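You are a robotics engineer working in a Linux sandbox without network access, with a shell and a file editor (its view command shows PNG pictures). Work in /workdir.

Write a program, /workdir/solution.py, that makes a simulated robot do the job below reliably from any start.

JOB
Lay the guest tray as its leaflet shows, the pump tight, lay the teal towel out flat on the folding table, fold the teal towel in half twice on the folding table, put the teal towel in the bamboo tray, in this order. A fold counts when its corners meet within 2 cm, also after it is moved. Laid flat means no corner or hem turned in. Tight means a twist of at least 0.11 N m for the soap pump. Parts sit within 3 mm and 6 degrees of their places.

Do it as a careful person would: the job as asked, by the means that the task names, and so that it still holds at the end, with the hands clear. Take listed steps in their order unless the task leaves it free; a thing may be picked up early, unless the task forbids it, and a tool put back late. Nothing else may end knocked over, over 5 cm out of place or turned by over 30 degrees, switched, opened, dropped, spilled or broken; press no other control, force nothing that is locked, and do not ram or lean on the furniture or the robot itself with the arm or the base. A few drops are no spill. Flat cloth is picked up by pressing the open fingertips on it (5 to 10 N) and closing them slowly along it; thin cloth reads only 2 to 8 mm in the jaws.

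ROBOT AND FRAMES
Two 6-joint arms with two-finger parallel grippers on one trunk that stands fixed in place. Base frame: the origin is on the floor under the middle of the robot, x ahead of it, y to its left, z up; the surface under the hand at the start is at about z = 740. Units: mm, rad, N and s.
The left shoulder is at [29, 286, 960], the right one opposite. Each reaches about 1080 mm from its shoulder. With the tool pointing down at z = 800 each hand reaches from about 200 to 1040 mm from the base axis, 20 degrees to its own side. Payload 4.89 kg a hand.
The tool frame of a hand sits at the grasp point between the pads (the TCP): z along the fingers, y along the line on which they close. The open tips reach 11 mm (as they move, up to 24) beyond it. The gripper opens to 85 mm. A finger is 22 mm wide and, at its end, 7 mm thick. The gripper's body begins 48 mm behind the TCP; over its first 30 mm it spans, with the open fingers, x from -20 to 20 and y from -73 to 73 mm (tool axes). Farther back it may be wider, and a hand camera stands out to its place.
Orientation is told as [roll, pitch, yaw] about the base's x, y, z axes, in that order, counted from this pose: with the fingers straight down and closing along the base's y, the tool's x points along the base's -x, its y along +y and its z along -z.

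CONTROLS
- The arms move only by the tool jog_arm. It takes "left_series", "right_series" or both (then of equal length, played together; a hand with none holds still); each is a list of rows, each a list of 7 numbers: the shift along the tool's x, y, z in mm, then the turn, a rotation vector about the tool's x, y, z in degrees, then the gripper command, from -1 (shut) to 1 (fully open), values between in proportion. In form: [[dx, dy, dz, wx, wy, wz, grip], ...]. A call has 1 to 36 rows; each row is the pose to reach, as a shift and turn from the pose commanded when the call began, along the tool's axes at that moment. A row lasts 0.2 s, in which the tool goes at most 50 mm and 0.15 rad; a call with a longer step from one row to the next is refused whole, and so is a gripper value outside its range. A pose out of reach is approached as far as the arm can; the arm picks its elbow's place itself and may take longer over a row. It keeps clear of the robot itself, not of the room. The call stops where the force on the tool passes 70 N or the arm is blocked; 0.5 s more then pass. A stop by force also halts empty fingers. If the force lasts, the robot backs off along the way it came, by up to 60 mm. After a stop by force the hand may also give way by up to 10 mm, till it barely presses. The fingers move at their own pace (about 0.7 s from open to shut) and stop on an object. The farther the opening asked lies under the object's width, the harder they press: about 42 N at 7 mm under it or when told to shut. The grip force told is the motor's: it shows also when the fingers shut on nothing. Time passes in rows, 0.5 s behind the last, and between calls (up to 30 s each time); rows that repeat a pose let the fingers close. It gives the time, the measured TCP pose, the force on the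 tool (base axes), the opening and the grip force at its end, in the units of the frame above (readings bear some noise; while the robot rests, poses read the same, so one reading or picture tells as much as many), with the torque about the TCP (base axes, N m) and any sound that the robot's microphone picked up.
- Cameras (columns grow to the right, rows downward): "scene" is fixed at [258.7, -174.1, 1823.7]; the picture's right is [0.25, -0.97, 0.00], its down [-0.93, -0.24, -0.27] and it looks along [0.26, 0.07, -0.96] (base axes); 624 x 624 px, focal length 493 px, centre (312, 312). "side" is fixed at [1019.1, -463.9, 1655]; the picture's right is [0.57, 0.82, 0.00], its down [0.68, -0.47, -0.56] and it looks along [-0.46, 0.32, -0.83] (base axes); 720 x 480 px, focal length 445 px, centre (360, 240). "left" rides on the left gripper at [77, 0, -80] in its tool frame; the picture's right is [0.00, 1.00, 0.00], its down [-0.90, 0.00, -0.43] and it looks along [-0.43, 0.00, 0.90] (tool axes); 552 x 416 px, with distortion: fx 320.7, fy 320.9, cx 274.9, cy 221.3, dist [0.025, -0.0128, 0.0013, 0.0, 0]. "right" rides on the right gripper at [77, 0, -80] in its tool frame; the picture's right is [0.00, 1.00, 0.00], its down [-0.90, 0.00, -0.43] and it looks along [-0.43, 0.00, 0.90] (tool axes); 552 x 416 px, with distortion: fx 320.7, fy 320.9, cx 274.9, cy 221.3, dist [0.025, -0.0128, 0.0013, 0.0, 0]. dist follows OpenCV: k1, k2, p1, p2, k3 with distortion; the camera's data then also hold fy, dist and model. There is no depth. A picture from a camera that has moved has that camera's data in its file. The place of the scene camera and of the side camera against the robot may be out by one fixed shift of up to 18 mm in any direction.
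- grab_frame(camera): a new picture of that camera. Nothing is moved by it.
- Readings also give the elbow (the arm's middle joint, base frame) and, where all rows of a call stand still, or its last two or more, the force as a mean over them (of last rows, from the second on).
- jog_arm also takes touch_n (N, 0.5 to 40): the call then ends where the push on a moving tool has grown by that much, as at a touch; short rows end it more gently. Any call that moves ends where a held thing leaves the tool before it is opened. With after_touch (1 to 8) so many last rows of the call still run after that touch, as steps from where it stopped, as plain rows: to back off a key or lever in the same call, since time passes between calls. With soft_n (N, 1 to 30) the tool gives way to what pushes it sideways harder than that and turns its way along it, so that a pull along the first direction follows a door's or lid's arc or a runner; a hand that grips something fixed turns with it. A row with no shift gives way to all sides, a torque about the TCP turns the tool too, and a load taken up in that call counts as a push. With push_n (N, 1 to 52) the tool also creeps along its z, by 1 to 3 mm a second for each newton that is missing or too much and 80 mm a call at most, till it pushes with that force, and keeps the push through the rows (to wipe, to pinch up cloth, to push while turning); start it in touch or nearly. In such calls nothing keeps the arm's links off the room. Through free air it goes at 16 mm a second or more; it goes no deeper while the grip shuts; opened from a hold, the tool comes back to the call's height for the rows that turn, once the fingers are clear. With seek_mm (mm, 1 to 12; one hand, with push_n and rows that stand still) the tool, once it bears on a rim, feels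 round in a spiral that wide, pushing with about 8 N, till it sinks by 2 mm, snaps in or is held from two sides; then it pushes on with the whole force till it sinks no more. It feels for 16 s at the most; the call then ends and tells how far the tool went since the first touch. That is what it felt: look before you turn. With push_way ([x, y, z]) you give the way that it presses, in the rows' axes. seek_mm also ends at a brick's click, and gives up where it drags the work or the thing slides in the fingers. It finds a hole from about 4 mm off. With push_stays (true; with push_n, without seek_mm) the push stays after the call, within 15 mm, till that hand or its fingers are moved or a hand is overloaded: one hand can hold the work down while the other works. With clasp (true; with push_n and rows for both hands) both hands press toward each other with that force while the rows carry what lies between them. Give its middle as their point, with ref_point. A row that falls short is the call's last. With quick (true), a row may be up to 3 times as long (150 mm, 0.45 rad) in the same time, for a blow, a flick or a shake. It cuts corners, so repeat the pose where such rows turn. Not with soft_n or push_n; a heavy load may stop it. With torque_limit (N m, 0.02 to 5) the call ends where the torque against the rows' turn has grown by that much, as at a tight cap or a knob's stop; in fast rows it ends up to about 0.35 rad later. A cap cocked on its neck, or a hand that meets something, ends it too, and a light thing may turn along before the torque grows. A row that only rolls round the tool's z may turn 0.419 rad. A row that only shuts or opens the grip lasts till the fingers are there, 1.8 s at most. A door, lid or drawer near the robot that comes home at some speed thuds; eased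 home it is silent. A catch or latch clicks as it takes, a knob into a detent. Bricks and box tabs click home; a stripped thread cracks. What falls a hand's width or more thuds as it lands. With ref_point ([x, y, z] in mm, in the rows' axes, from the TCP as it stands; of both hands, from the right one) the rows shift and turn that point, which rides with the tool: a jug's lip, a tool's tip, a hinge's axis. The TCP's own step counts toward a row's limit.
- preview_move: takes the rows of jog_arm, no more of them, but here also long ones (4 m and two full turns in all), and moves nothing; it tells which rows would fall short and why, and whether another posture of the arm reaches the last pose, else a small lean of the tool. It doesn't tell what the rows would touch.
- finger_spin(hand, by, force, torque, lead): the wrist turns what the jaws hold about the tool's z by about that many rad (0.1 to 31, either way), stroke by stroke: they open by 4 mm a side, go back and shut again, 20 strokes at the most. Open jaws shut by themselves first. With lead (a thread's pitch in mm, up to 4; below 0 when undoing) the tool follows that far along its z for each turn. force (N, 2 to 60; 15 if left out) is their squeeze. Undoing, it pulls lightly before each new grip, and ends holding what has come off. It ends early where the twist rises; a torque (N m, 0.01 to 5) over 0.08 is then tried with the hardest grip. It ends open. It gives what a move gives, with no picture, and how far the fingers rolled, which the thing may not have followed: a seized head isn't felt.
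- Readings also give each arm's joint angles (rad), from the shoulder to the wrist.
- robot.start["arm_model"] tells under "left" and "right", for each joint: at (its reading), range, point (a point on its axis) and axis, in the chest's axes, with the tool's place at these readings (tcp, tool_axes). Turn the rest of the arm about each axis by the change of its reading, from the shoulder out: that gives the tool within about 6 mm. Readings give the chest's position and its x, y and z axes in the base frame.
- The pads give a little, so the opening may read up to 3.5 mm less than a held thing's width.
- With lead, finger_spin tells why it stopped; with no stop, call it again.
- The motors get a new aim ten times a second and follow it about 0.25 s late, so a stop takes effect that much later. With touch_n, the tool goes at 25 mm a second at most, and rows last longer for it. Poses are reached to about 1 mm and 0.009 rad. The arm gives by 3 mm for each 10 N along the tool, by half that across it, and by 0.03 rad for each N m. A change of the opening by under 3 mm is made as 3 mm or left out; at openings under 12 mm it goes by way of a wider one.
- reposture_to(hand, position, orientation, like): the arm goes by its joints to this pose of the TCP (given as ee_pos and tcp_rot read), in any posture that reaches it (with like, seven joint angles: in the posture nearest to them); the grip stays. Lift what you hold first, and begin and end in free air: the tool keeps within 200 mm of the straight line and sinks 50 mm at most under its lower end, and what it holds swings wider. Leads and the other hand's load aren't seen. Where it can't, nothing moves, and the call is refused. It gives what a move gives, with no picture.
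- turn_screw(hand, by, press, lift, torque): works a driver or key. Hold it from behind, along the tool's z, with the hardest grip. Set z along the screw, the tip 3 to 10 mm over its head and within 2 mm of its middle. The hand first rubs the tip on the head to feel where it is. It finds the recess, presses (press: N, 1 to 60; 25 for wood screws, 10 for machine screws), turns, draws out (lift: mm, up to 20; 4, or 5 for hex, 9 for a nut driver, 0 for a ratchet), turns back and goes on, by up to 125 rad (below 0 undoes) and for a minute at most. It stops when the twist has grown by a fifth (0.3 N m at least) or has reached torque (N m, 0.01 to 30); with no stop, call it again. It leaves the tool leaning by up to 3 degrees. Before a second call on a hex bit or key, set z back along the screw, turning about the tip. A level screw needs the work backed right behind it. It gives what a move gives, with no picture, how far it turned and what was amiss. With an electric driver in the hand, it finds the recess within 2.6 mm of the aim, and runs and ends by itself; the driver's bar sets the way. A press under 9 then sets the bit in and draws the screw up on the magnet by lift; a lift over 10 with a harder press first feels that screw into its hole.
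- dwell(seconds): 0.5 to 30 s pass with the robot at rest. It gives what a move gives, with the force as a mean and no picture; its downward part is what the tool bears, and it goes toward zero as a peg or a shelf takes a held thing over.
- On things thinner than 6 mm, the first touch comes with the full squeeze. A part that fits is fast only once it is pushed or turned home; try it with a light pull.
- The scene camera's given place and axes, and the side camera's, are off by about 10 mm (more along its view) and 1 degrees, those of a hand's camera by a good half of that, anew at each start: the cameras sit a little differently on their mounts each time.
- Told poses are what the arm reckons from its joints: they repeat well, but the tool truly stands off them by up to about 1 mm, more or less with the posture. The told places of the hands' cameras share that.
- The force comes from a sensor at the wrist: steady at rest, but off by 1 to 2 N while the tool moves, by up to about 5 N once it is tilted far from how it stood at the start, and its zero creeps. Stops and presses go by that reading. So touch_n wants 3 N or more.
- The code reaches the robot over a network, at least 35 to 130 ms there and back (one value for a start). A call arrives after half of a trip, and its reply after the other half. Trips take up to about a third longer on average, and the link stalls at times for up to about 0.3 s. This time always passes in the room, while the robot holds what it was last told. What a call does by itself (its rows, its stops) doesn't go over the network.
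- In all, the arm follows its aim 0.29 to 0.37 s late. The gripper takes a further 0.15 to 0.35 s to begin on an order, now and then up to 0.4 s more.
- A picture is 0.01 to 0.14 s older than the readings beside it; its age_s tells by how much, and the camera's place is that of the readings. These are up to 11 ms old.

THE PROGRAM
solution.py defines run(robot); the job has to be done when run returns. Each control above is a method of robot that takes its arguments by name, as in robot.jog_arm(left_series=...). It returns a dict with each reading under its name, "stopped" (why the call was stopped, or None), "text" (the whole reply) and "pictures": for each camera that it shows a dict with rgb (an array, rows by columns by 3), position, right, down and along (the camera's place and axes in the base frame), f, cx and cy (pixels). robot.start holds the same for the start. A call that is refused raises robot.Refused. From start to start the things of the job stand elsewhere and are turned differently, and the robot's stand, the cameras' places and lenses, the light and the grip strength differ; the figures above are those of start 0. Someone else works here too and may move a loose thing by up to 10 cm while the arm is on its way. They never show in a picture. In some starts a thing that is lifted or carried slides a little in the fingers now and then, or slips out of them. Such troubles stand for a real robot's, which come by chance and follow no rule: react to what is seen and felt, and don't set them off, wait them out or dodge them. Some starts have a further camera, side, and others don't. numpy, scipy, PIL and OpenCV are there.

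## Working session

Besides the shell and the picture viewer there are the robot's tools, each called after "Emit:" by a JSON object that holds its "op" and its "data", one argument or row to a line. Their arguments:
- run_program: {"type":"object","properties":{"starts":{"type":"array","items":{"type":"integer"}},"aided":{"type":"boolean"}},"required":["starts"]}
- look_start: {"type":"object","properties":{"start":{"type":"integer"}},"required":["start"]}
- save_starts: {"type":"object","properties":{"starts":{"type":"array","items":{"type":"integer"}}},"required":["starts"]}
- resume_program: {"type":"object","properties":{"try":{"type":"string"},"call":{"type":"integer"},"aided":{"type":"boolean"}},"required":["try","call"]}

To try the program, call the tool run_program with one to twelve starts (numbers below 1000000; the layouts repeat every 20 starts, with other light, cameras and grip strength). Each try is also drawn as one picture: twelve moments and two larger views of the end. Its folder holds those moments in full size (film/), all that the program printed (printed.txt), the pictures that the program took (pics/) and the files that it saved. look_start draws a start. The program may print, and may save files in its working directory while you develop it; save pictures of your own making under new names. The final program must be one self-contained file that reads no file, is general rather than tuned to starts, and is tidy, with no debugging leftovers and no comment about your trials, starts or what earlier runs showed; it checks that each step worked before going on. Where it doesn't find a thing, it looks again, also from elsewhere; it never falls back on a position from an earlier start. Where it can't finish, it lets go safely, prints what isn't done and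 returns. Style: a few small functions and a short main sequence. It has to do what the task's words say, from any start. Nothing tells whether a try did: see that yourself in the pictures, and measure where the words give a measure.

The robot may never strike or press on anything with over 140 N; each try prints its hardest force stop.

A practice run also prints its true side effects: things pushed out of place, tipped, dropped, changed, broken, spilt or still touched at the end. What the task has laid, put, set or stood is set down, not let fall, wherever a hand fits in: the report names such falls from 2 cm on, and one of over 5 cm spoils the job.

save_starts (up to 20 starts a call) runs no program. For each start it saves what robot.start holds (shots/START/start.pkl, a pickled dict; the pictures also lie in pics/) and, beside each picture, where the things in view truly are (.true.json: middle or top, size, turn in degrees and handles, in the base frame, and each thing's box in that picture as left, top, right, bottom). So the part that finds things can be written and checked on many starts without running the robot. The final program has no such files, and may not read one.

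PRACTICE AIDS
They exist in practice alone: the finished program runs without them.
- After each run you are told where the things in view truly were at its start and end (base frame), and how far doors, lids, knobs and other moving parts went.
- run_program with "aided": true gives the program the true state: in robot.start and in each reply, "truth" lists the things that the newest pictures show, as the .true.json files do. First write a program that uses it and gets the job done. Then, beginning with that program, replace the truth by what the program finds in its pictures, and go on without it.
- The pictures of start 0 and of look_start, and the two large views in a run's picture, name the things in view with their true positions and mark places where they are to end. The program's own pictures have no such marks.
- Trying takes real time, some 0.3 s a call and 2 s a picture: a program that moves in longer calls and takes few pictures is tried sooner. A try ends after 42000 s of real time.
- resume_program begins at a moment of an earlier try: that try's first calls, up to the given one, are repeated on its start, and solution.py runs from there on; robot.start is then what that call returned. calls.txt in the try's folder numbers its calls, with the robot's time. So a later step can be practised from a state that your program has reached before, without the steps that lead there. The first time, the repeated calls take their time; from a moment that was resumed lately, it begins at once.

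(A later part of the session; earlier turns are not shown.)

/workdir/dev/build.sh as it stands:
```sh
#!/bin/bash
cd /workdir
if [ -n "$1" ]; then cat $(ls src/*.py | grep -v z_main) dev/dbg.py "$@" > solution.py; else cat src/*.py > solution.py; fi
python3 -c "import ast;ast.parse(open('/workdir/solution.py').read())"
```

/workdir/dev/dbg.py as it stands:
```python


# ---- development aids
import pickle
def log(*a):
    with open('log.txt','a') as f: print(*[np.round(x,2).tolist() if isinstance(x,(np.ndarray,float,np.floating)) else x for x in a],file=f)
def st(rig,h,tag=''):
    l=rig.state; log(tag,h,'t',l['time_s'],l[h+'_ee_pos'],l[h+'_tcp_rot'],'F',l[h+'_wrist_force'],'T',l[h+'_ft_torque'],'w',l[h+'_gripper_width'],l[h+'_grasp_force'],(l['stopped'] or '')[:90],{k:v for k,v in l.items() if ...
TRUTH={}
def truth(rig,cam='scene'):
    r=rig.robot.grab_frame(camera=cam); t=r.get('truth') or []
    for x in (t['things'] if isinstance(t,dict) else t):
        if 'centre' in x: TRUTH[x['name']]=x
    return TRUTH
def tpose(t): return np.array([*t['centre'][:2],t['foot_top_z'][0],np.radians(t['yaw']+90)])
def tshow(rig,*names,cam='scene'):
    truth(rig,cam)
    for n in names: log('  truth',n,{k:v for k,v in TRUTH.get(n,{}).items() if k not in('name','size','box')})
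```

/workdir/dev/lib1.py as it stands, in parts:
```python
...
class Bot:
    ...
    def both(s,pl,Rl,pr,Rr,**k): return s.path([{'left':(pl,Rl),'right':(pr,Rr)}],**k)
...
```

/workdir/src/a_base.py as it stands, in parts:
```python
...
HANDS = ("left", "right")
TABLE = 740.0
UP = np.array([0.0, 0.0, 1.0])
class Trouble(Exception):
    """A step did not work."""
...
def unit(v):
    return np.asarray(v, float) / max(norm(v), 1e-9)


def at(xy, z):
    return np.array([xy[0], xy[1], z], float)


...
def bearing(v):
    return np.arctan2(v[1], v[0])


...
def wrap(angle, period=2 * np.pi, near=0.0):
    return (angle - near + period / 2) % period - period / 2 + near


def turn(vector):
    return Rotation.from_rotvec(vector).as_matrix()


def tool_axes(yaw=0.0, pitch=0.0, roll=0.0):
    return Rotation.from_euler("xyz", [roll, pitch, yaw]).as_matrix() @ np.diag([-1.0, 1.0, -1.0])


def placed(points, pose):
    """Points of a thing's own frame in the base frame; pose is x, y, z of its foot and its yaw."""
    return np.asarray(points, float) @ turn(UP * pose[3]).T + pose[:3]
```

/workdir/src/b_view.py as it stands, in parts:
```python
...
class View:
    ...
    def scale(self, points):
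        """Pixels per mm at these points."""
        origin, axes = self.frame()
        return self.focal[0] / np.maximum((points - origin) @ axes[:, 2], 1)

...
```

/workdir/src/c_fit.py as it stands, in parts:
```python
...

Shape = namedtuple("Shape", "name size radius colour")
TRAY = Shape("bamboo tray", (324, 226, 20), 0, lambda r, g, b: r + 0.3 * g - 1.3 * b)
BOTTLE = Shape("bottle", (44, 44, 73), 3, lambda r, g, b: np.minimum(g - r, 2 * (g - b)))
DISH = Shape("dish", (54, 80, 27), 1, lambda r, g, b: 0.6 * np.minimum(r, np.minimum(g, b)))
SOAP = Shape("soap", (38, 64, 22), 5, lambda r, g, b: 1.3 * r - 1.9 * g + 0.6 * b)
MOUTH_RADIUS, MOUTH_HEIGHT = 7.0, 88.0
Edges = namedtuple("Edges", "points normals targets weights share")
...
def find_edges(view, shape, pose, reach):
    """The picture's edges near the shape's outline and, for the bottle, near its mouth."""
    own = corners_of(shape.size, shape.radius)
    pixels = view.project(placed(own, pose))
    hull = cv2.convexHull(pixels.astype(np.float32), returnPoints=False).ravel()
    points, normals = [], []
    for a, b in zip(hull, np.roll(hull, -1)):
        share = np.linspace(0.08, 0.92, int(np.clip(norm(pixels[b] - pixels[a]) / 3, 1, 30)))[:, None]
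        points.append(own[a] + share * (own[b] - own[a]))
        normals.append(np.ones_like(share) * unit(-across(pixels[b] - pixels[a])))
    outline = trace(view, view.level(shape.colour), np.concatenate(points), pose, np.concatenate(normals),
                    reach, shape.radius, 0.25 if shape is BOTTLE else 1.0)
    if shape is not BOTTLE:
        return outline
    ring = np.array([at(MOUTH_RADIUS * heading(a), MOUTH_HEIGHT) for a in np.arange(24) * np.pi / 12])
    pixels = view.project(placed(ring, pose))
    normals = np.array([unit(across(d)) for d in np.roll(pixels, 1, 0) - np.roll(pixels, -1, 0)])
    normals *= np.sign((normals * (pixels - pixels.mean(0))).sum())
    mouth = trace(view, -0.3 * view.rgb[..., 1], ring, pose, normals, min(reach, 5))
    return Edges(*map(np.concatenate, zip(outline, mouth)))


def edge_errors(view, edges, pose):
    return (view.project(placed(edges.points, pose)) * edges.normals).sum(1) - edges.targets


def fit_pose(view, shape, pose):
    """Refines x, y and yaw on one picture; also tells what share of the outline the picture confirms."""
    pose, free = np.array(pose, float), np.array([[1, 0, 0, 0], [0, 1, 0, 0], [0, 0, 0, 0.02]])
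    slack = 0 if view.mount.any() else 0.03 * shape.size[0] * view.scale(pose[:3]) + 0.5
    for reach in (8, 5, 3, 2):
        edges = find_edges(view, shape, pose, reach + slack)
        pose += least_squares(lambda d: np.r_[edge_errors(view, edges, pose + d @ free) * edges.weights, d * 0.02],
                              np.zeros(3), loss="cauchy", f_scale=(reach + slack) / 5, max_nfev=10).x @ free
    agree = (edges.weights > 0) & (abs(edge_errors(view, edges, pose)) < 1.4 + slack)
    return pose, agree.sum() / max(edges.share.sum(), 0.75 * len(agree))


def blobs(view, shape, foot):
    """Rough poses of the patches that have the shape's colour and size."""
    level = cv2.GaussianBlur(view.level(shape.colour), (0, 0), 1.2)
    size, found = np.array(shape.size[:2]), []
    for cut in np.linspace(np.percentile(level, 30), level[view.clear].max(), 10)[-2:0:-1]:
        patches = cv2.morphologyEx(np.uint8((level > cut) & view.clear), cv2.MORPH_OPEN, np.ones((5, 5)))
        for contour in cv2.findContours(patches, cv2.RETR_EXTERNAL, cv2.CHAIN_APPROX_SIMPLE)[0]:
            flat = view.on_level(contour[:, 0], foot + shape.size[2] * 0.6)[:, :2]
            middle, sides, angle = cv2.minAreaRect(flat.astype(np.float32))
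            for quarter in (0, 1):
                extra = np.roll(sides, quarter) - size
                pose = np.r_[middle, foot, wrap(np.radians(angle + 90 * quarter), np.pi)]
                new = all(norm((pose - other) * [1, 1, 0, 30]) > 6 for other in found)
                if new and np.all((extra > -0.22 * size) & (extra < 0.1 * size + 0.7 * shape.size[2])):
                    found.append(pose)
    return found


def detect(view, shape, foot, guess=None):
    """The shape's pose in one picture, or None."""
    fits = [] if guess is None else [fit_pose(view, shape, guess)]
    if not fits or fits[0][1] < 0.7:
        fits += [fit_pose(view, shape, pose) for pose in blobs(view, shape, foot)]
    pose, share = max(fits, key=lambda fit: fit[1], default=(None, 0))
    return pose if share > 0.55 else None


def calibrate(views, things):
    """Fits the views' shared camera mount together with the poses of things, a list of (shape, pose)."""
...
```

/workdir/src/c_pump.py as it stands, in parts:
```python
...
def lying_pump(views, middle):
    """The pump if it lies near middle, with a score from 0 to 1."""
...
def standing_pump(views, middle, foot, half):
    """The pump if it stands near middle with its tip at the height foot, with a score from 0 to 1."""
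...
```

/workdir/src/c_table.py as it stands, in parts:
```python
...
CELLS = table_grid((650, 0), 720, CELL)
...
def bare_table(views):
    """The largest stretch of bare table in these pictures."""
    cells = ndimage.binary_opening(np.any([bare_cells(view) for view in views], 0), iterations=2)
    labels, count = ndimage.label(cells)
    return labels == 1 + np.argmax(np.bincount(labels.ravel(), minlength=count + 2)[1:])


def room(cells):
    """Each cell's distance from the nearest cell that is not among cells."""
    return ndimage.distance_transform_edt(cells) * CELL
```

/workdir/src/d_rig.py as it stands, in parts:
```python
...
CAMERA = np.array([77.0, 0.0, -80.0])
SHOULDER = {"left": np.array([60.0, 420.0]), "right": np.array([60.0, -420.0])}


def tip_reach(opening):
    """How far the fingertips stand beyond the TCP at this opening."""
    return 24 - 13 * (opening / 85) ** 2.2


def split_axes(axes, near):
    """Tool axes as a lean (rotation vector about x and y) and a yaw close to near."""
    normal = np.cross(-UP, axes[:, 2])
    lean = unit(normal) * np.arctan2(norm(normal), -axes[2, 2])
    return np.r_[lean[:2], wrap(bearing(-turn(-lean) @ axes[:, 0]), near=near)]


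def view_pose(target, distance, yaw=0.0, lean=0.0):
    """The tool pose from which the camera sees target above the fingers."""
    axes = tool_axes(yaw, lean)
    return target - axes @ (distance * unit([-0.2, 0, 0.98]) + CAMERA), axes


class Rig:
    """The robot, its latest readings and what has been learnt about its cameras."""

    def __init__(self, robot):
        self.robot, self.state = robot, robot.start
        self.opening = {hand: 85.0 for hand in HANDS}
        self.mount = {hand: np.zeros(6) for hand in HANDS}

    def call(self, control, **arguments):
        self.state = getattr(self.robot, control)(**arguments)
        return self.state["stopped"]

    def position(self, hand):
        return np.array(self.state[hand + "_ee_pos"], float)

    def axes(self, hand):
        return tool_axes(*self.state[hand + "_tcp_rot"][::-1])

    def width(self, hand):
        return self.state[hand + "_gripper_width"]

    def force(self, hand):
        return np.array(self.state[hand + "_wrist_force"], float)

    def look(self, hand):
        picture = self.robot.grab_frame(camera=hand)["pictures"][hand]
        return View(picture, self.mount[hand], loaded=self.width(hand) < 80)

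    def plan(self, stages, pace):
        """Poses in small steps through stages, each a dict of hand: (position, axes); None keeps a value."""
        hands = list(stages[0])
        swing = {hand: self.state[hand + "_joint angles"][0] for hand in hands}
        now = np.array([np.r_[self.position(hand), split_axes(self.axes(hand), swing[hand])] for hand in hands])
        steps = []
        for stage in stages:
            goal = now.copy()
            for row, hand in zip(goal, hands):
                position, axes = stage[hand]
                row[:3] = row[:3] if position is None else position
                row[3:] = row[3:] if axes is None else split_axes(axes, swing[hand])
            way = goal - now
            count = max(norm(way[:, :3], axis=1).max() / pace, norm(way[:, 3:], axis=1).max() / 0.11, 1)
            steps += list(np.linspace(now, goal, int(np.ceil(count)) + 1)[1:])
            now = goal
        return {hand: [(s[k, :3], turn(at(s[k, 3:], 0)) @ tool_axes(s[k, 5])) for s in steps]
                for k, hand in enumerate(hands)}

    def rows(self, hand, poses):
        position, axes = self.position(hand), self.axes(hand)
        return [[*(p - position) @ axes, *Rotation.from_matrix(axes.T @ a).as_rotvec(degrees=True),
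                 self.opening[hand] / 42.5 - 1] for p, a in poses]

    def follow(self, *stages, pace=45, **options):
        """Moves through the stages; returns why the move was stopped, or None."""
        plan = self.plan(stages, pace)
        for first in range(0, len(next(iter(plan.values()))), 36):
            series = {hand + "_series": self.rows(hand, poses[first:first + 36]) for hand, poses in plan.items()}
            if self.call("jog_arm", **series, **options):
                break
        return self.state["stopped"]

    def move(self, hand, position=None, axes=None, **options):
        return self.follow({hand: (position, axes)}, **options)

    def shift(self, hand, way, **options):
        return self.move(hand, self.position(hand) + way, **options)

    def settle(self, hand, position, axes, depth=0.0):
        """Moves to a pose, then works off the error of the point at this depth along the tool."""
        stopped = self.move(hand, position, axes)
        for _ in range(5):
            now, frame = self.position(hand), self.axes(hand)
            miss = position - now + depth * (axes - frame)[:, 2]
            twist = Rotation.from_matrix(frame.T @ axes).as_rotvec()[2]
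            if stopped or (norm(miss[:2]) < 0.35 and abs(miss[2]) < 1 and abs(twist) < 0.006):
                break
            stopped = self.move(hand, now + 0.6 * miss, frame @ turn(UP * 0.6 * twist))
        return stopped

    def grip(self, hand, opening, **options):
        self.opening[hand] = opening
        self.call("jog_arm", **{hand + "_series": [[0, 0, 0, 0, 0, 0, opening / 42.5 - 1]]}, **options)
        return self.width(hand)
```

```bash
cd /workdir; python3 - <<'E'
import re
p='src/d_rig.py'; s=open(p).read()
s=s.replace('''SHOULDER = {"left": np.array([60.0, 420.0]), "right": np.array([60.0, -420.0])}
''','''SIDE = {"left": 1, "right": -1}
OTHER = {"left": "right", "right": "left"}
SHOULDER = {hand: np.array([60.0, 420.0 * SIDE[hand]]) for hand in HANDS}
PARK = {hand: np.array([450.0, 600.0 * SIDE[hand], 1150.0]) for hand in HANDS}
CLEAR = TABLE + 190


def spare_reach(hand, point):
    """How much farther out than point the hand reaches with the tool pointing down."""
    return 925 - (point[..., 2] - TABLE) ** 2 / 1400 - norm(point[..., :2] - SHOULDER[hand], axis=-1)


def nearer_hand(point):
    return "left" if point[1] > 0 else "right"


def swing(hand, point):
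    """The tool's yaw at point when the wrist is in the middle of its range."""
    way = point[:2] - SHOULDER[hand]
    return bearing(way) + SIDE[hand] * np.arcsin(min(140 / norm(way), 1))
''')
s=s.replace('''"""The robot, its latest readings and what has been learnt about its cameras."""''','''"""The robot, its latest readings and what it has found out about its cameras and the table."""''')
s=s.replace('''for hand in HANDS}

    def call(self, control, **arguments):
        self.state = getattr(self.robot, control)(**arguments)
        return self.state["stopped"]
''','''for hand in HANDS}
        self.places, self.bare = {}, None

    def jog(self, **arguments):
        """Tells whether the move ended at a touch that was asked for; any other stop is trouble."""
        self.state = self.robot.jog_arm(**arguments)
        stopped = self.state["stopped"]
        if stopped and ("left the tool" in stopped or not {"touch_n", "torque_limit", "seek_mm"} & set(arguments)):
            raise Trouble(stopped)
        return bool(stopped)

    def steps(self, hand, steps, **options):
        """Plays shifts and turns given in the tool's own axes."""
        return self.jog(**{hand + "_series": [[*step, self.opening[hand] / 42.5 - 1] for step in steps]}, **options)
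''')
s=s.replace('''        swing = {hand: self.state[hand + "_joint angles"][0] for hand in hands}
        now = np.array([np.r_[self.position(hand), split_axes(self.axes(hand), swing[hand])] for hand in hands])
''','''        now = np.array([np.r_[self.position(hand), split_axes(self.axes(hand), self.yaw(hand))] for hand in hands])
''')
s=s.replace("split_axes(axes, swing[hand])","split_axes(axes, swing(hand, row))")
s=s.replace('''    def width(self, hand):''','''    def yaw(self, hand):
        """The tool's yaw as the joints give it, not wrapped round."""
        joints = self.state[hand + "_joint angles"]
        return SIDE[hand] * (joints[6] - joints[0])

    def width(self, hand):''')
i=s.index('    def follow(')
s=s[:i]+'''    def follow(self, *stages, pace=45, **options):
        """Moves through the stages; tells whether a touch ended the move."""
        plan = self.plan(stages, pace)
        return any(self.jog(**{hand + "_series": self.rows(hand, plan[hand][first:first + 36]) for hand in plan}, **options)
                   for first in range(0, len(next(iter(plan.values()))), 36))

    def move(self, hand, position=None, axes=None, **options):
        return self.follow({hand: (position, axes)}, **options)

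    def shift(self, hand, way, **options):
        return self.move(hand, self.position(hand) + way, **options)

    def settle(self, hand, position, axes, depth=0.0):
        """Works off the error of the point at this depth along the tool."""
        for _ in range(5):
            now, frame = self.position(hand), self.axes(hand)
            miss = position - now + depth * (axes - frame)[:, 2]
            twist = Rotation.from_matrix(frame.T @ axes).as_rotvec()[2]
            if norm(miss) > 15:
                raise Trouble("the arm does not get there")
            if norm(miss[:2]) < 0.35 and abs(miss[2]) < 1 and abs(twist) < 0.006:
                break
            self.move(hand, now + 0.6 * miss, frame @ turn(UP * 0.6 * twist))

    def grip(self, hand, opening, **options):
        self.opening[hand] = opening
        self.steps(hand, np.zeros((1, 6)), **options)
        return self.width(hand)

    def fly(self, hand, position, axes):
        """Goes up, across and down to a pose."""
        now = self.position(hand)
        high = max(min(now[2], position[2]), CLEAR)
        self.follow({hand: (at(now, max(now[2], high)), None)},
                    {hand: (at(position, max(position[2], high)), axes)}, {hand: (position, axes)})

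    def park(self, hand):
        if norm(self.position(hand) - PARK[hand]) > 20:
            self.fly(hand, PARK[hand], tool_axes())

    def travel(self, hand, position, axes):
        self.park(OTHER[hand])
        self.fly(hand, position, axes)

    def glance(self, hand, target, distance, yaw=0.0, lean=0.0):
        """Takes the hand's camera to where it sees target, and returns its picture."""
        position, axes = view_pose(target, distance, yaw, lean)
        position[:2] += unit(SHOULDER[hand] - position[:2]) * max(0, 10 + 250 * lean - spare_reach(hand, position))
        self.opening[hand] = 85
        self.travel(hand, position, axes)
        return self.look(hand)
'''
open(p,'w').write(s)

p='src/c_fit.py'; s=open(p).read()
i=s.index('def fit_pose('); j=s.index('def blobs(')
s=s[:i]+'''def fit_pose(views, shape, pose, give=0.0):
    """Refines a pose, its height only as far as give lets it; also tells what share of the outline is confirmed."""
    pose, free = np.array(pose, float), np.array([1, 1, give, 0.02])
    slack = 0 if views[0].mount.any() else 0.03 * shape.size[0] * views[0].scale(pose[:3]) + 0.5

    def errors(step, edges):
        return np.concatenate([edge_errors(v, e, pose + step * free) * e.weights for v, e in edges] + [step * 0.02])

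    for reach in np.array([8, 8, 5, 3, 2]) + slack:
        edges = [(view, find_edges(view, shape, pose, reach)) for view in views]
        pose += least_squares(errors, np.zeros(4), args=(edges,), loss="cauchy", f_scale=reach / 5, max_nfev=10).x * free
    agree = np.concatenate([(e.weights > 0) & (abs(edge_errors(v, e, pose)) < 1.4 + slack) for v, e in edges])
    return pose, agree.sum() / max(sum(e.share.sum() for _, e in edges), (0.4 if shape is TRAY else 0.75) * len(agree))


'''+s[j:]
s=s.replace("[fit_pose(view, shape, guess)]","[fit_pose([view], shape, guess)]").replace("[fit_pose(view, shape, pose) for","[fit_pose([view], shape, pose) for")
s=s.replace("0.25 if shape is BOTTLE else 1.0","0.25 if shape.mouth else 1.0").replace("if shape is not BOTTLE:","if not shape.mouth:").replace("MOUTH_HEIGHT) for","shape.size[2] + shape.mouth) for")
s=s.replace('"name size radius colour")','"name size radius mouth colour")').replace("(324, 226, 20), 0,","(324, 226, 20), 0, 0,").replace("(44, 44, 73), 3,","(44, 44, 73), 3, 15,").replace("(54, 80, 27), 1,","(54, 80, 27), 1, 0,").replace("(38, 64, 22), 5,","(38, 64, 22), 5, 0,")
s=s.replace("MOUTH_RADIUS, MOUTH_HEIGHT = 7.0, 88.0","MOUTH_RADIUS = 7.0")
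s=s.replace("lambda r, g, b: 0.6 * np.minimum(r, np.minimum(g, b)))","lambda r, g, b: 0.6 * np.minimum(r, np.minimum(g, b)) - np.maximum(r - g - 25, 0))")
open(p,'w').write(s)
E
cat > src/e_survey.py <<'E'


# ---------------------------------------------------------------- finding things

def attempt(rig, step, *arguments, tries=6):
    """Repeats a step until it has worked, freeing the hands after each trouble."""
    for left in range(tries, 0, -1):
        try:
            return step(rig, *arguments)
        except (Trouble, rig.robot.Refused) as trouble:
            note("trouble", step.__name__, trouble)
            free_hands(rig)
            if left == 1:
                raise


def lookouts(near):
    """Places to look at: near first, then the whole table."""
    spots = [np.array(spot, float) for spot in product((430, 680), (-520, -180, 160, 500))]
    return [at(spot, TABLE + 20) for spot in [near, *sorted(spots, key=lambda spot: norm(spot - near[:2]))]]


def search(rig, shape):
    """A rough pose of the shape, wherever it is on the table."""
    guess = rig.places.get(shape.name)
    for lean, spot in product((0.1, -0.3), lookouts(np.array([550.0, 0.0]) if guess is None else guess)):
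        pose = detect(rig.glance(nearer_hand(spot), spot, 430, 0, lean), shape, TABLE + 2 * (shape is not TRAY))
        if pose is not None:
            return pose
    raise Trouble(f"the {shape.name} is not to be seen")


def overview(rig):
    """Four pictures that cover the table; notes where it is bare."""
    views = []
    for pitch in (0.33, -0.1):
        rig.opening = {hand: 85.0 for hand in HANDS}
        rig.follow({hand: (at(rig.position(hand), max(rig.position(hand)[2], CLEAR)), None) for hand in HANDS},
                   {hand: (np.array([610, 265 * SIDE[hand], 1270]), tool_axes(0, pitch)) for hand in HANDS})
        views += [rig.look(hand) for hand in HANDS]
    rig.bare = bare_table(views)
    return views


def measure_camera(rig, hand, shapes, distance):
    """Finds how the hand's camera really sits, from pictures of things taken from several sides."""
    poses = np.array([rig.places[shape.name] for shape in shapes])
    target = at(poses.mean(0), TABLE + 20)
    rig.mount[hand][:] = 0
    views = [rig.glance(hand, target, distance * share, yaw, lean)
             for yaw, lean, share in ((-1.2, 0, 1), (0, -0.2, 0.95), (0, 0.2, 0.7), (1.2, 0, 1), (np.pi / 2, 0.1, 0.7))]
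    found = [(shape, detect(views[1], shape, pose[2], pose)) for shape, pose in zip(shapes, poses)]
    found = [(shape, pose) for shape, pose in found if pose is not None]
    poses, share = calibrate(views, found) if found else ([], 0)
    note("calibration", hand, share, rig.mount[hand] * [1, 1, 1, 1000, 1000, 1000], len(found))
    if share < 0.5:
        rig.mount[hand][:] = 0
        raise Trouble(f"the {hand} camera's pictures do not agree")
    rig.places.update({shape.name: pose for (shape, _), pose in zip(found, poses)})


def survey(rig):
    """Finds the trays' things and the bare table, and measures both hand cameras."""
    views = overview(rig)
    for shape in (TRAY, BOTTLE, DISH, SOAP):
        poses = (detect(view, shape, TABLE + 4 * (shape is not TRAY)) for view in views)
        pose = next((pose for pose in poses if pose is not None), None)
        rig.places[shape.name] = search(rig, shape) if pose is None else pose
    measure_camera(rig, "right", [TRAY], 430)
    measure_camera(rig, "left", [BOTTLE, DISH, SOAP], 330)
    rig.places["pump"] = rig.places[DISH.name]


def locate(rig, shape, choose_hand):
    """The shape's pose from two close pictures, and the hand that took them."""
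    for _ in range(3):
        guess = rig.places[shape.name]
        hand = choose_hand(guess)
        views = [rig.glance(hand, guess[:3] + UP * shape.size[2], 240, 0, lean) for lean in (0.15, -0.3)]
        starts = [guess] + blobs(views[0], shape, TABLE + 6)
        pose, share = max((fit_pose(views, shape, start, 1) for start in starts), key=lambda fit: fit[1])
        note("locate", shape.name, hand, pose, share)
        rig.places[shape.name] = pose if share > 0.5 else search(rig, shape)
        if share > 0.5 and norm(pose[:2] - guess[:2]) < 50 and choose_hand(pose) == hand:
            return pose, hand
    raise Trouble(f"the {shape.name} is not seen well enough to be gripped")


def view_tray(rig):
    """Takes the bamboo tray's pose anew; returns slanting pictures of its pockets."""
    for _ in range(3):
        tray = rig.places[TRAY.name]
        views = [rig.glance("right", placed([ahead, 0, 20], tray), distance, tray[3] + yaw, lean)
                 for ahead, distance, yaw, lean in ((90, 280, 0, -0.25), (60, 300, np.pi / 2, 0))]
        pose, share = fit_pose(views, TRAY, tray)
        note("tray", pose, share)
        rig.places[TRAY.name] = pose if share > 0.6 else search(rig, TRAY)
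        if share > 0.6:
            return views
    raise Trouble("the bamboo tray is not seen well enough")
E
cat > src/f_parts.py <<'E'


# ---------------------------------------------------------------- bottle, dish and soap

Part = namedtuple("Part", "shape place rim grip")
BOTTLE_PART = Part(BOTTLE, (110.9, 60, 5), 15, 72)
DISH_PART = Part(DISH, (110.9, -42, 5), 15, 34)
SOAP_PART = Part(SOAP, (110.9, -42, 27), 5, 30)
CARRY = TABLE + 135


def free_spot(rig, hands):
    """The roomiest spot of bare table that these hands reach."""
    cells = np.insert(CELLS, 2, CLEAR + 50, axis=2)
    spare = np.min([spare_reach(hand, cells) for hand in hands], 0)
    worth = np.minimum(room(rig.bare), 110) + np.minimum(spare - 20, 0) - 0.03 * norm(CELLS - (500, 0), axis=2)
    return CELLS[np.unravel_index(worth.argmax(), worth.shape)]


def let_go(rig, hand):
    rig.grip(hand, min(85, rig.width(hand) + 16))
    rig.move(hand, at(rig.position(hand), max(rig.position(hand)[2] + 60, CLEAR)))


def set_aside(rig, hand):
    """Stands what the hand holds on a free spot that both hands reach."""
    spot = free_spot(rig, HANDS)
    rig.travel(hand, at(spot, max(rig.position(hand)[2], CLEAR + 20)), rig.axes(hand))
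    rig.move(hand, at(spot, TABLE + 120))
    rig.move(hand, at(spot, TABLE + 10), touch_n=4)
    let_go(rig, hand)
    return spot


def free_hands(rig):
    """Sets down whatever is still held, and lifts both hands clear."""
    for hand in HANDS:
        try:
            if rig.opening[hand] == 0 and rig.width(hand) > 2:
                set_aside(rig, hand)
        except (Trouble, rig.robot.Refused):
            pass
        let_go(rig, hand)


def close_on(rig, hand, position, axes, width):
    """Lowers the open hand round a thing of this width and grips it."""
    rig.opening[hand] = min(85, width + 22)
    rig.travel(hand, position - 45 * axes[:, 2], axes)
    if rig.move(hand, position, axes, touch_n=6):
        raise Trouble("the fingers met something on their way down")
    rig.settle(hand, position, axes)
    if abs(rig.grip(hand, 0) - width + 1.5) > 3.5:
        note("width", rig.width(hand), width)
        rig.grip(hand, min(85, width + 22))
        raise Trouble("the fingers did not close on the thing")


def insert(rig, hand, part):
    """Lowers the held part into its place, feeling for it if it meets the rim."""
    tray = rig.places[TRAY.name]
    seat, axes = placed(part.place, tray) + UP * part.grip, tool_axes(tray[3] + np.pi / 2)
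    rig.travel(hand, at(seat, CARRY + part.grip), axes)
    rig.move(hand, seat + UP * (part.rim + 25), axes)
    if not rig.move(hand, seat + UP * (part.rim + 3), axes, touch_n=6):
        rig.settle(hand, seat + UP * (part.rim + 3), axes, part.grip)
        rig.shift(hand, -UP * (part.rim + 12), touch_n=6)
    note("inserted", part.shape.name, rig.position(hand) - seat)
    if part.rim > 10 and rig.position(hand)[2] > seat[2] + 7:
        rig.steps(hand, np.zeros((3, 6)), push_n=10, seek_mm=4)
        note("sought", rig.position(hand) - seat, rig.state["stopped"])
    if rig.position(hand)[2] > seat[2] + 12:
        rig.move(hand, at(seat, CARRY + part.grip))
        rig.places[part.shape.name] = np.r_[set_aside(rig, hand), TABLE, tray[3]]
        raise Trouble(f"the {part.shape.name} did not go into its place")
    rig.places[part.shape.name] = np.r_[placed(part.place, tray), tray[3]]
    let_go(rig, hand)


def is_seated(rig, part):
    views, tray = view_tray(rig), rig.places[TRAY.name]
    showing = part.shape._replace(size=np.subtract(part.shape.size, UP * part.rim))
    goal = np.r_[placed(part.place, tray) + UP * part.rim, tray[3]]
    pose, share = fit_pose(views, showing, goal, 1)
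    note("seated", part.shape.name, (pose - goal) * [1, 1, 1, 57.3], share)
    return share > 0.45 and norm(pose[:2] - goal[:2]) < 2.4 and pose[2] < goal[2] + 5 and abs(pose[3] - goal[3]) < 0.07


def carrier(rig, part, point):
    """The hand that takes a thing from point: the right one if it reaches that far."""
    return "right" if spare_reach("right", at(point, CARRY + part.grip)) > 10 else "left"


def pick_part(rig, part):
    pose, hand = locate(rig, part.shape, lambda point: carrier(rig, part, point))
    close_on(rig, hand, pose[:3] + UP * part.grip, tool_axes(wrap(pose[3], np.pi) + np.pi / 2), part.shape.size[0])
    rig.move(hand, at(pose, CARRY + part.grip))
    return hand, pose


def lay_part(rig, part):
    """Brings a part to its place in the bamboo tray, by way of the table if neither hand reaches both."""
    hand, pose = pick_part(rig, part)
    if spare_reach(hand, at(placed(part.place, rig.places[TRAY.name]), CARRY + part.grip)) < 10:
        rig.places[part.shape.name] = np.r_[set_aside(rig, hand), TABLE, pose[3]]
        hand, _ = pick_part(rig, part)
    insert(rig, hand, part)
    if not is_seated(rig, part):
        raise Trouble(f"the {part.shape.name} does not sit in its place")
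E
cat > src/g_pump.py <<'E'


# ---------------------------------------------------------------- mounting the pump

COLLAR, COLLAR_WIDTH = 76.0, 30.0
TIP_IN_STAND, TIP_ON_NECK = TABLE + 14, TABLE + 37


def neck(rig):
    return placed(BOTTLE_PART.place, rig.places[TRAY.name])


def round_views(rig, hand, target, distance):
    return [rig.glance(hand, target, distance, yaw) for yaw in (0, -1, 1)]


def pump_on_bottle(rig):
    place = neck(rig)
    pump, value = standing_pump(round_views(rig, "right", at(place, TABLE + 110), 200), place, TIP_ON_NECK, 8)
    note("on bottle", pump.tip - place, np.degrees(wrap(pump.spout - rig.places[TRAY.name][3] - np.pi)), value)
    return pump if value > 0.42 else None


def find_pump(rig):
    """The loose pump, standing or lying, and the hand that is to take it."""
    for spot in lookouts(rig.places["pump"]):
        views = round_views(rig, nearer_hand(spot), spot, 340)
        pump, value = lying_pump(views, spot)
        note("lying", pump.tip, pump.axis, value)
        if value > 0.45:
            middle = pump.tip + 45 * pump.axis
            hand = "left" if spare_reach("left", at(middle, CLEAR)) > 10 else "right"
            pump, value = lying_pump(round_views(rig, hand, middle, 250), middle)
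            note("close", pump.tip, pump.axis, value)
            if value > 0.55:
                return pump, hand
        pump, value = standing_pump(views, spot, TIP_IN_STAND, 150)
        note("standing", pump.tip, pump.spout, value)
        if value > 0.35 and norm(pump.tip[:2] - neck(rig)[:2]) > 40:
            hand = max(HANDS, key=lambda h: min(spare_reach(h, at(p, CLEAR + 30)) for p in (pump.tip, neck(rig))))
            hand = hand if spare_reach(hand, at(pump.tip, CLEAR + 30)) > 0 else OTHER[hand]
            pump, value = standing_pump(round_views(rig, hand, pump.tip + UP * 80, 200), pump.tip, TIP_IN_STAND, 15)
            note("close", pump.tip, pump.spout, value)
            if value > 0.42:
                return pump, hand
    raise Trouble("the pump is not to be seen")


def grip_collar(rig, hand, pump, near):
    close_on(rig, hand, pump.tip + UP * COLLAR, tool_axes(wrap(pump.spout, np.pi, near)), COLLAR_WIDTH)


def grip_tube(rig, hand, pump):
    """Grips the lying pump by its tube, trying other points of it if the fingers meet something."""
    axes = tool_axes(bearing(pump.axis))
    rig.opening[hand] = 22
    for along in (30, 20, 38, 12):
        point = pump.tip + along * pump.axis
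        low = at(point, max(point[2] - 9, TABLE + 1) + tip_reach(0))
        rig.travel(hand, low + UP * 45, axes)
        touched = rig.move(hand, low, axes, touch_n=4)
        note("tube", along, touched, rig.position(hand) - low)
        if rig.position(hand)[2] - tip_reach(0) < point[2] - 3:
            rig.shift(hand, UP * 2 * touched)
            if 2 < rig.grip(hand, 0) < 8:
                return
            note("width", rig.width(hand))
            rig.grip(hand, 22)
            break
        rig.move(hand, low + UP * 45)
    raise Trouble("the pump's tube could not be gripped")


def hand_over(rig, pump):
    """The left hand, which holds the tube, tilts the pump's head toward the right hand, which takes the collar."""
    axes, spot = rig.axes("left"), at(free_spot(rig, HANDS), TABLE + 170)
    collar, axis = (pump.tip + COLLAR * pump.axis - rig.position("left")) @ axes * [1, 0, 1], pump.axis @ axes
    lean = np.pi / 4 - np.arcsin(pump.axis[2]) / 2
    giving = tool_axes(-np.pi / 2, -lean)
    rig.travel("left", spot - giving @ collar, giving)
    spot, way = rig.position("left") + rig.axes("left") @ collar, -unit(rig.axes("left") @ (axis * [1, 0, 1]))
    sideways = unit(np.cross(way, [-1, 0, 0]))
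    taking = np.c_[np.cross(sideways, way), sideways, way]
    rig.opening["right"] = COLLAR_WIDTH + 22
    rig.fly("right", spot - 70 * way, taking)
    rig.look("right")
    if rig.move("right", spot, taking, touch_n=6):
        raise Trouble("the right hand met the pump")
    rig.settle("right", spot, taking)
    rig.look("right"), rig.look("left")
    if abs(rig.grip("right", 0) - COLLAR_WIDTH + 1.5) > 3.5:
        note("width", rig.width("right"))
        rig.grip("right", 85)
        rig.shift("right", -70 * way)
        raise Trouble("the right hand did not get the collar")
    note("handed", rig.force("left"), rig.force("right"))
    rig.grip("left", 30)
    rig.shift("left", -70 * rig.axes("left")[:, 2])


def drop_in(rig, hand):
    """Lowers the pump's tube into the bottle until the collar rests on the neck."""
    seat, axes = at(neck(rig), TIP_ON_NECK + COLLAR), tool_axes(rig.places[TRAY.name][3])
    rig.travel(hand, seat + UP * 100, axes)
    for x, y in ((0, 0), (4, 0), (-4, 0), (0, 4), (0, -4), (8, 0), (-8, 0), (12, 0), (-12, 0)):
        over = seat + axes @ [x, y, -72]
        rig.move(hand, over, axes)
        rig.settle(hand, over, axes, COLLAR)
        touched = rig.shift(hand, -UP * 32, touch_n=3)
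        note("drop", x, y, touched, rig.position(hand) - seat)
        if not touched:
            rig.move(hand, seat - UP * 10, axes, touch_n=4)
            note("dropped", rig.position(hand) - seat, rig.force(hand))
            if rig.position(hand)[2] < seat[2] + 14:
                return let_go(rig, hand)
        rig.move(hand, at(rig.position(hand), over[2]))
    raise Trouble("the pump's tube did not go into the bottle")


def screw_tight(rig, pump):
    """Turns the collar clockwise, half a turn at a time, until it is tight."""
    hand, stroke = "right", np.outer(np.arange(1, 13), [0, 0, 0, 0, 0, 15])
    grip_collar(rig, hand, pump, swing(hand, pump.tip) + np.pi / 2)
    start, turned = rig.position(hand), 0
    for _ in range(8):
        yaw, axes = rig.yaw(hand), rig.axes(hand)
        tight = rig.steps(hand, stroke, torque_limit=0.2, push_n=5)
        turned += yaw - rig.yaw(hand)
        note("stroke", np.degrees(turned), rig.position(hand) - start, rig.state[hand + "_ft_torque"], rig.force(hand), tight)
        if tight:
            return let_go(rig, hand)
        rig.grip(hand, 85)
        rig.move(hand, at(start, rig.position(hand)[2] + 0.5), axes)
        rig.grip(hand, 0)
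    raise Trouble("the pump does not get tight")


def mount_pump(rig):
    pump = pump_on_bottle(rig)
    if pump is None:
        pump, hand = find_pump(rig)
        rig.places["pump"] = pump.tip
        if pump.spout is None:
            grip_tube(rig, hand, pump)
            hand_over(rig, pump)
            hand = "right"
        else:
            grip_collar(rig, hand, pump, 0)
            rig.shift(hand, UP * 110)
        drop_in(rig, hand)
        pump = pump_on_bottle(rig)
    if pump is None:
        raise Trouble("the pump does not stand on the bottle")
    screw_tight(rig, pump)
    pump_on_bottle(rig)
E
cat >> dev/dbg.py <<'E'
RIG=[]
def note(*a): log('%6.1f'%RIG[0].state['time_s'],*a)
_init=Rig.__init__
def _i(s,r): _init(s,r); RIG[:]=[s]
Rig.__init__=_i
def tbrief(rig,*names,cam='scene'):
    truth(rig,cam)
    for n in names:
        t=TRUTH.get(n)
        if t: log('   truth',n,t['centre'],'yaw',t['yaw']+90,'tilt',t.get('tilt'),t['foot_top_z'])
E
cat > dev/e1.py <<'E'
def run(robot):
    rig=Rig(robot); N=('bamboo tray','square soap bottle','soap pump','soap dish','guest soap')
    tbrief(rig,*N)
    try:
        attempt(rig,survey,tries=2); log(rig.places)
        view_tray(rig)
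        attempt(rig,lay_part,BOTTLE_PART,tries=3)
        attempt(rig,mount_pump,tries=3)
        attempt(rig,lay_part,DISH_PART,tries=3)
        attempt(rig,lay_part,SOAP_PART,tries=3)
        note('DONE')
    except Trouble as t: note('FAILED',t)
    tbrief(rig,*N,cam='right')
E
dev/build.sh dev/e1.py
```

```text
(no output)
```

Emit:
{"op": "run_program", "data": {
  "starts": [0,1,2,3,5,9],
  "aided": true
}}

```text
start 0: the program ran to its end; ended at 324 s after 166 calls; force stops 0; side effects: none; picture: runs/013_start0/film.png
truly, at the start (base frame, mm): bamboo tray middle [556.0, -456.0, 750.0], turned -100.0 degrees; square soap bottle middle [571.0, 256.0, 788.0], turned -95.0 degrees; soap dish middle [483.0, 228.0, 757.0], turned -95.0 degrees; guest soap middle [406.0, 235.0, 755.0], turned -95.0 degrees; soap pump middle [556.0, 187.0, 801.0], turned -95.0 degrees; teal towel middle [594.0, -110.0, 764.0], its own corners [[611.0, -95.0, 743.0], [705.0, -64.0, 754.0], [593.0, -188.0, 782.0], [456.0, -43.0, 743.0]], 24% lying open; folding table top [740.0, -330.0, 740.0], turned -90.0 degrees; bamboo tray top [511.0, -448.0, 745.0], turned -100.0 degrees; soap things tray middle [488.0, 228.0, 773.0], turned -95.0 degrees; guest tray leaflet middle [886.0, -125.0, 873.0], turned -100.0 degrees
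truly, at the end (base frame, mm): bamboo tray middle [556.0, -456.0, 750.0], turned -100.0 degrees; square soap bottle middle [676.0, -416.0, 789.0], turned 170.0 degrees; soap dish middle [484.0, 228.0, 757.0], turned -95.0 degrees; guest soap middle [406.0, 234.0, 755.0], turned -95.0 degrees; soap pump middle [556.0, 186.0, 801.0], turned -95.0 degrees; teal towel middle [594.0, -110.0, 764.0], its own corners [[611.0, -95.0, 743.0], [705.0, -64.0, 754.0], [593.0, -188.0, 782.0], [456.0, -43.0, 743.0]], 24% lying open; folding table top [740.0, -330.0, 740.0], turned -90.0 degrees; bamboo tray top [511.0, -448.0, 745.0], turned -100.0 degrees; soap things tray middle [488.0, 227.0, 773.0], turned -95.0 degrees

start 1: the program ran to its end; ended at 269 s after 137 calls; force stops 0; side effects: none; picture: runs/013_start1/film.png
truly, at the start (base frame, mm): bamboo tray middle [641.0, -248.0, 750.0], turned -90.0 degrees; square soap bottle middle [674.0, 443.0, 788.0], turned -90.0 degrees; soap dish middle [589.0, 408.0, 757.0], turned -90.0 degrees; guest soap middle [512.0, 407.0, 755.0], turned -90.0 degrees; soap pump middle [465.0, 342.0, 769.0], turned 43.0 degrees; teal towel middle [681.0, 30.0, 764.0], its own corners [[700.0, 43.0, 743.0], [793.0, 69.0, 751.0], [671.0, -39.0, 763.0], [541.0, 83.0, 743.0]], 23% lying open; folding table top [840.0, -180.0, 740.0], turned -90.0 degrees; bamboo tray top [595.0, -248.0, 745.0], turned -90.0 degrees; soap things tray middle [594.0, 408.0, 773.0], turned -90.0 degrees
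truly, at the end (base frame, mm): bamboo tray middle [636.0, -244.0, 750.0], turned -91.0 degrees; square soap bottle middle [749.0, -187.0, 789.0], turned 178.0 degrees; soap dish middle [589.0, 408.0, 757.0], turned -90.0 degrees; guest soap middle [512.0, 407.0, 755.0], turned -90.0 degrees; soap pump middle [465.0, 342.0, 769.0], turned 43.0 degrees; teal towel middle [681.0, 30.0, 764.0], its own corners [[700.0, 43.0, 743.0], [793.0, 69.0, 751.0], [671.0, -39.0, 763.0], [541.0, 83.0, 743.0]], 23% lying open; folding table top [840.0, -180.0, 740.0], turned -90.0 degrees; bamboo tray top [590.0, -243.0, 745.0], turned -91.0 degrees

start 2: the program ran to its end; ended at 422 s after 222 calls; force stops 0; side effects: none; picture: runs/013_start2/film.png
truly, at the start (base frame, mm): bamboo tray middle [547.0, -249.0, 750.0], turned -95.0 degrees; square soap bottle middle [566.0, 396.0, 788.0], turned -83.0 degrees; soap dish middle [485.0, 351.0, 757.0], turned -83.0 degrees; guest soap middle [409.0, 342.0, 755.0], turned -83.0 degrees; soap pump middle [565.0, 325.0, 801.0], turned -83.0 degrees; teal towel middle [536.0, 60.0, 761.0], its own corners [[554.0, 64.0, 743.0], [656.0, 67.0, 754.0], [503.0, 94.0, 779.0], [408.0, 151.0, 743.0]], 24% lying open; folding table top [740.0, -230.0, 740.0], turned -90.0 degrees; bamboo tray top [501.0, -245.0, 745.0], turned -95.0 degrees; soap things tray middle [490.0, 351.0, 773.0], turned -83.0 degrees
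truly, at the end (base frame, mm): bamboo tray middle [547.0, -250.0, 750.0], turned -95.0 degrees; square soap bottle middle [664.0, -201.0, 789.0], turned -93.0 degrees; soap dish middle [655.0, -302.0, 758.0], turned -95.0 degrees; guest soap middle [655.0, -301.0, 778.0], turned -95.0 degrees; soap pump middle [670.0, -195.0, 820.0], turned 129.0 degrees; teal towel middle [536.0, 60.0, 761.0], its own corners [[554.0, 64.0, 743.0], [656.0, 67.0, 754.0], [503.0, 94.0, 779.0], [408.0, 151.0, 743.0]], 24% lying open; folding table top [740.0, -230.0, 740.0], turned -90.0 degrees; bamboo tray top [502.0, -246.0, 745.0], turned -95.0 degrees; guest tray leaflet middle [906.0, -19.0, 873.0], turned -87.0 degrees

start 3: the program ran to its end; ended at 346 s after 168 calls; force stops 0; side effects: none; picture: runs/013_start3/film.png
truly, at the start (base frame, mm): bamboo tray middle [552.0, -538.0, 750.0], turned -103.0 degrees; square soap bottle middle [579.0, 249.0, 788.0], turned -88.0 degrees; soap dish middle [495.0, 212.0, 757.0], turned -88.0 degrees; guest soap middle [418.0, 209.0, 755.0], turned -88.0 degrees; soap pump middle [561.0, 100.0, 751.0], turned -106.0 degrees; teal towel middle [532.0, -57.0, 761.0], its own corners [[549.0, -54.0, 743.0], [646.0, -55.0, 751.0], [513.0, -11.0, 774.0], [406.0, 32.0, 743.0]], 25% lying open; folding table top [740.0, -380.0, 740.0], turned -90.0 degrees; bamboo tray top [507.0, -527.0, 745.0], turned -103.0 degrees; soap things tray middle [500.0, 212.0, 773.0], turned -88.0 degrees
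truly, at the end (base frame, mm): bamboo tray middle [552.0, -538.0, 750.0], turned -103.0 degrees; square soap bottle middle [674.0, -504.0, 789.0], turned -103.0 degrees; soap dish middle [495.0, 212.0, 757.0], turned -88.0 degrees; guest soap middle [418.0, 209.0, 755.0], turned -88.0 degrees; soap pump middle [561.0, 100.0, 751.0], turned -106.0 degrees; teal towel middle [532.0, -57.0, 761.0], its own corners [[549.0, -54.0, 743.0], [646.0, -55.0, 751.0], [513.0, -11.0, 774.0], [406.0, 32.0, 743.0]], 25% lying open; folding table top [740.0, -380.0, 740.0], turned -90.0 degrees; bamboo tray top [507.0, -527.0, 745.0], turned -103.0 degrees; soap things tray middle [500.0, 212.0, 773.0], turned -88.0 degrees

start 5: the program ran to its end; ended at 403 s after 225 calls; force stops 0; side effects: none; picture: runs/013_start5/film.png
truly, at the start (base frame, mm): bamboo tray middle [512.0, -409.0, 750.0], turned -72.0 degrees; square soap bottle middle [516.0, 247.0, 788.0], turned -89.0 degrees; soap dish middle [432.0, 211.0, 757.0], turned -89.0 degrees; guest soap middle [355.0, 209.0, 755.0], turned -89.0 degrees; soap pump middle [440.0, 295.0, 752.0], turned -165.0 degrees; teal towel middle [503.0, -156.0, 763.0], its own corners [[525.0, -144.0, 743.0], [618.0, -119.0, 754.0], [506.0, -240.0, 768.0], [369.0, -94.0, 743.0]], 24% lying open; folding table top [690.0, -380.0, 740.0], turned -90.0 degrees; bamboo tray top [469.0, -423.0, 745.0], turned -72.0 degrees; soap things tray middle [437.0, 211.0, 773.0], turned -89.0 degrees; guest tray leaflet middle [879.0, -168.0, 873.0], turned -81.0 degrees
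truly, at the end (base frame, mm): bamboo tray middle [513.0, -409.0, 750.0], turned -72.0 degrees; square soap bottle middle [601.0, -317.0, 789.0], turned -72.0 degrees; soap dish middle [432.0, 211.0, 757.0], turned -89.0 degrees; guest soap middle [355.0, 209.0, 755.0], turned -89.0 degrees; soap pump middle [440.0, 295.0, 751.0], turned -165.0 degrees; teal towel middle [503.0, -156.0, 763.0], its own corners [[525.0, -144.0, 743.0], [618.0, -119.0, 754.0], [506.0, -240.0, 768.0], [369.0, -94.0, 743.0]], 24% lying open; folding table top [690.0, -380.0, 740.0], turned -90.0 degrees; bamboo tray top [470.0, -423.0, 745.0], turned -72.0 degrees; guest tray leaflet middle [897.0, -169.0, 873.0], turned -84.0 degrees

start 9: the program ran to its end; ended at 196 s after 119 calls; force stops 0; side effects: none; picture: runs/013_start9/film.png
truly, at the start (base frame, mm): bamboo tray middle [488.0, -331.0, 750.0], turned -79.0 degrees; square soap bottle middle [525.0, 402.0, 788.0], turned -93.0 degrees; soap dish middle [439.0, 372.0, 757.0], turned -93.0 degrees; guest soap middle [362.0, 375.0, 755.0], turned -93.0 degrees; soap pump middle [496.0, 294.0, 771.0], turned -126.0 degrees; teal towel middle [495.0, 67.0, 762.0], its own corners [[514.0, 72.0, 743.0], [614.0, 75.0, 754.0], [448.0, 101.0, 784.0], [375.0, 160.0, 743.0]], 23% lying open; folding table top [690.0, -230.0, 740.0], turned -90.0 degrees; bamboo tray top [443.0, -339.0, 745.0], turned -79.0 degrees; soap things tray middle [444.0, 371.0, 773.0], turned -93.0 degrees; guest tray leaflet middle [846.0, -35.0, 873.0], turned -86.0 degrees
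truly, at the end (base frame, mm): bamboo tray middle [488.0, -331.0, 750.0], turned -79.0 degrees; square soap bottle middle [586.0, -252.0, 789.0], turned -80.0 degrees; soap dish middle [439.0, 372.0, 757.0], turned -93.0 degrees; guest soap middle [362.0, 375.0, 755.0], turned -93.0 degrees; soap pump middle [496.0, 294.0, 771.0], turned -127.0 degrees; teal towel middle [495.0, 67.0, 762.0], its own corners [[514.0, 72.0, 743.0], [614.0, 75.0, 754.0], [448.0, 101.0, 784.0], [375.0, 160.0, 743.0]], 23% lying open; folding table top [690.0, -230.0, 740.0], turned -90.0 degrees; bamboo tray top [442.0, -340.0, 745.0], turned -79.0 degrees
```

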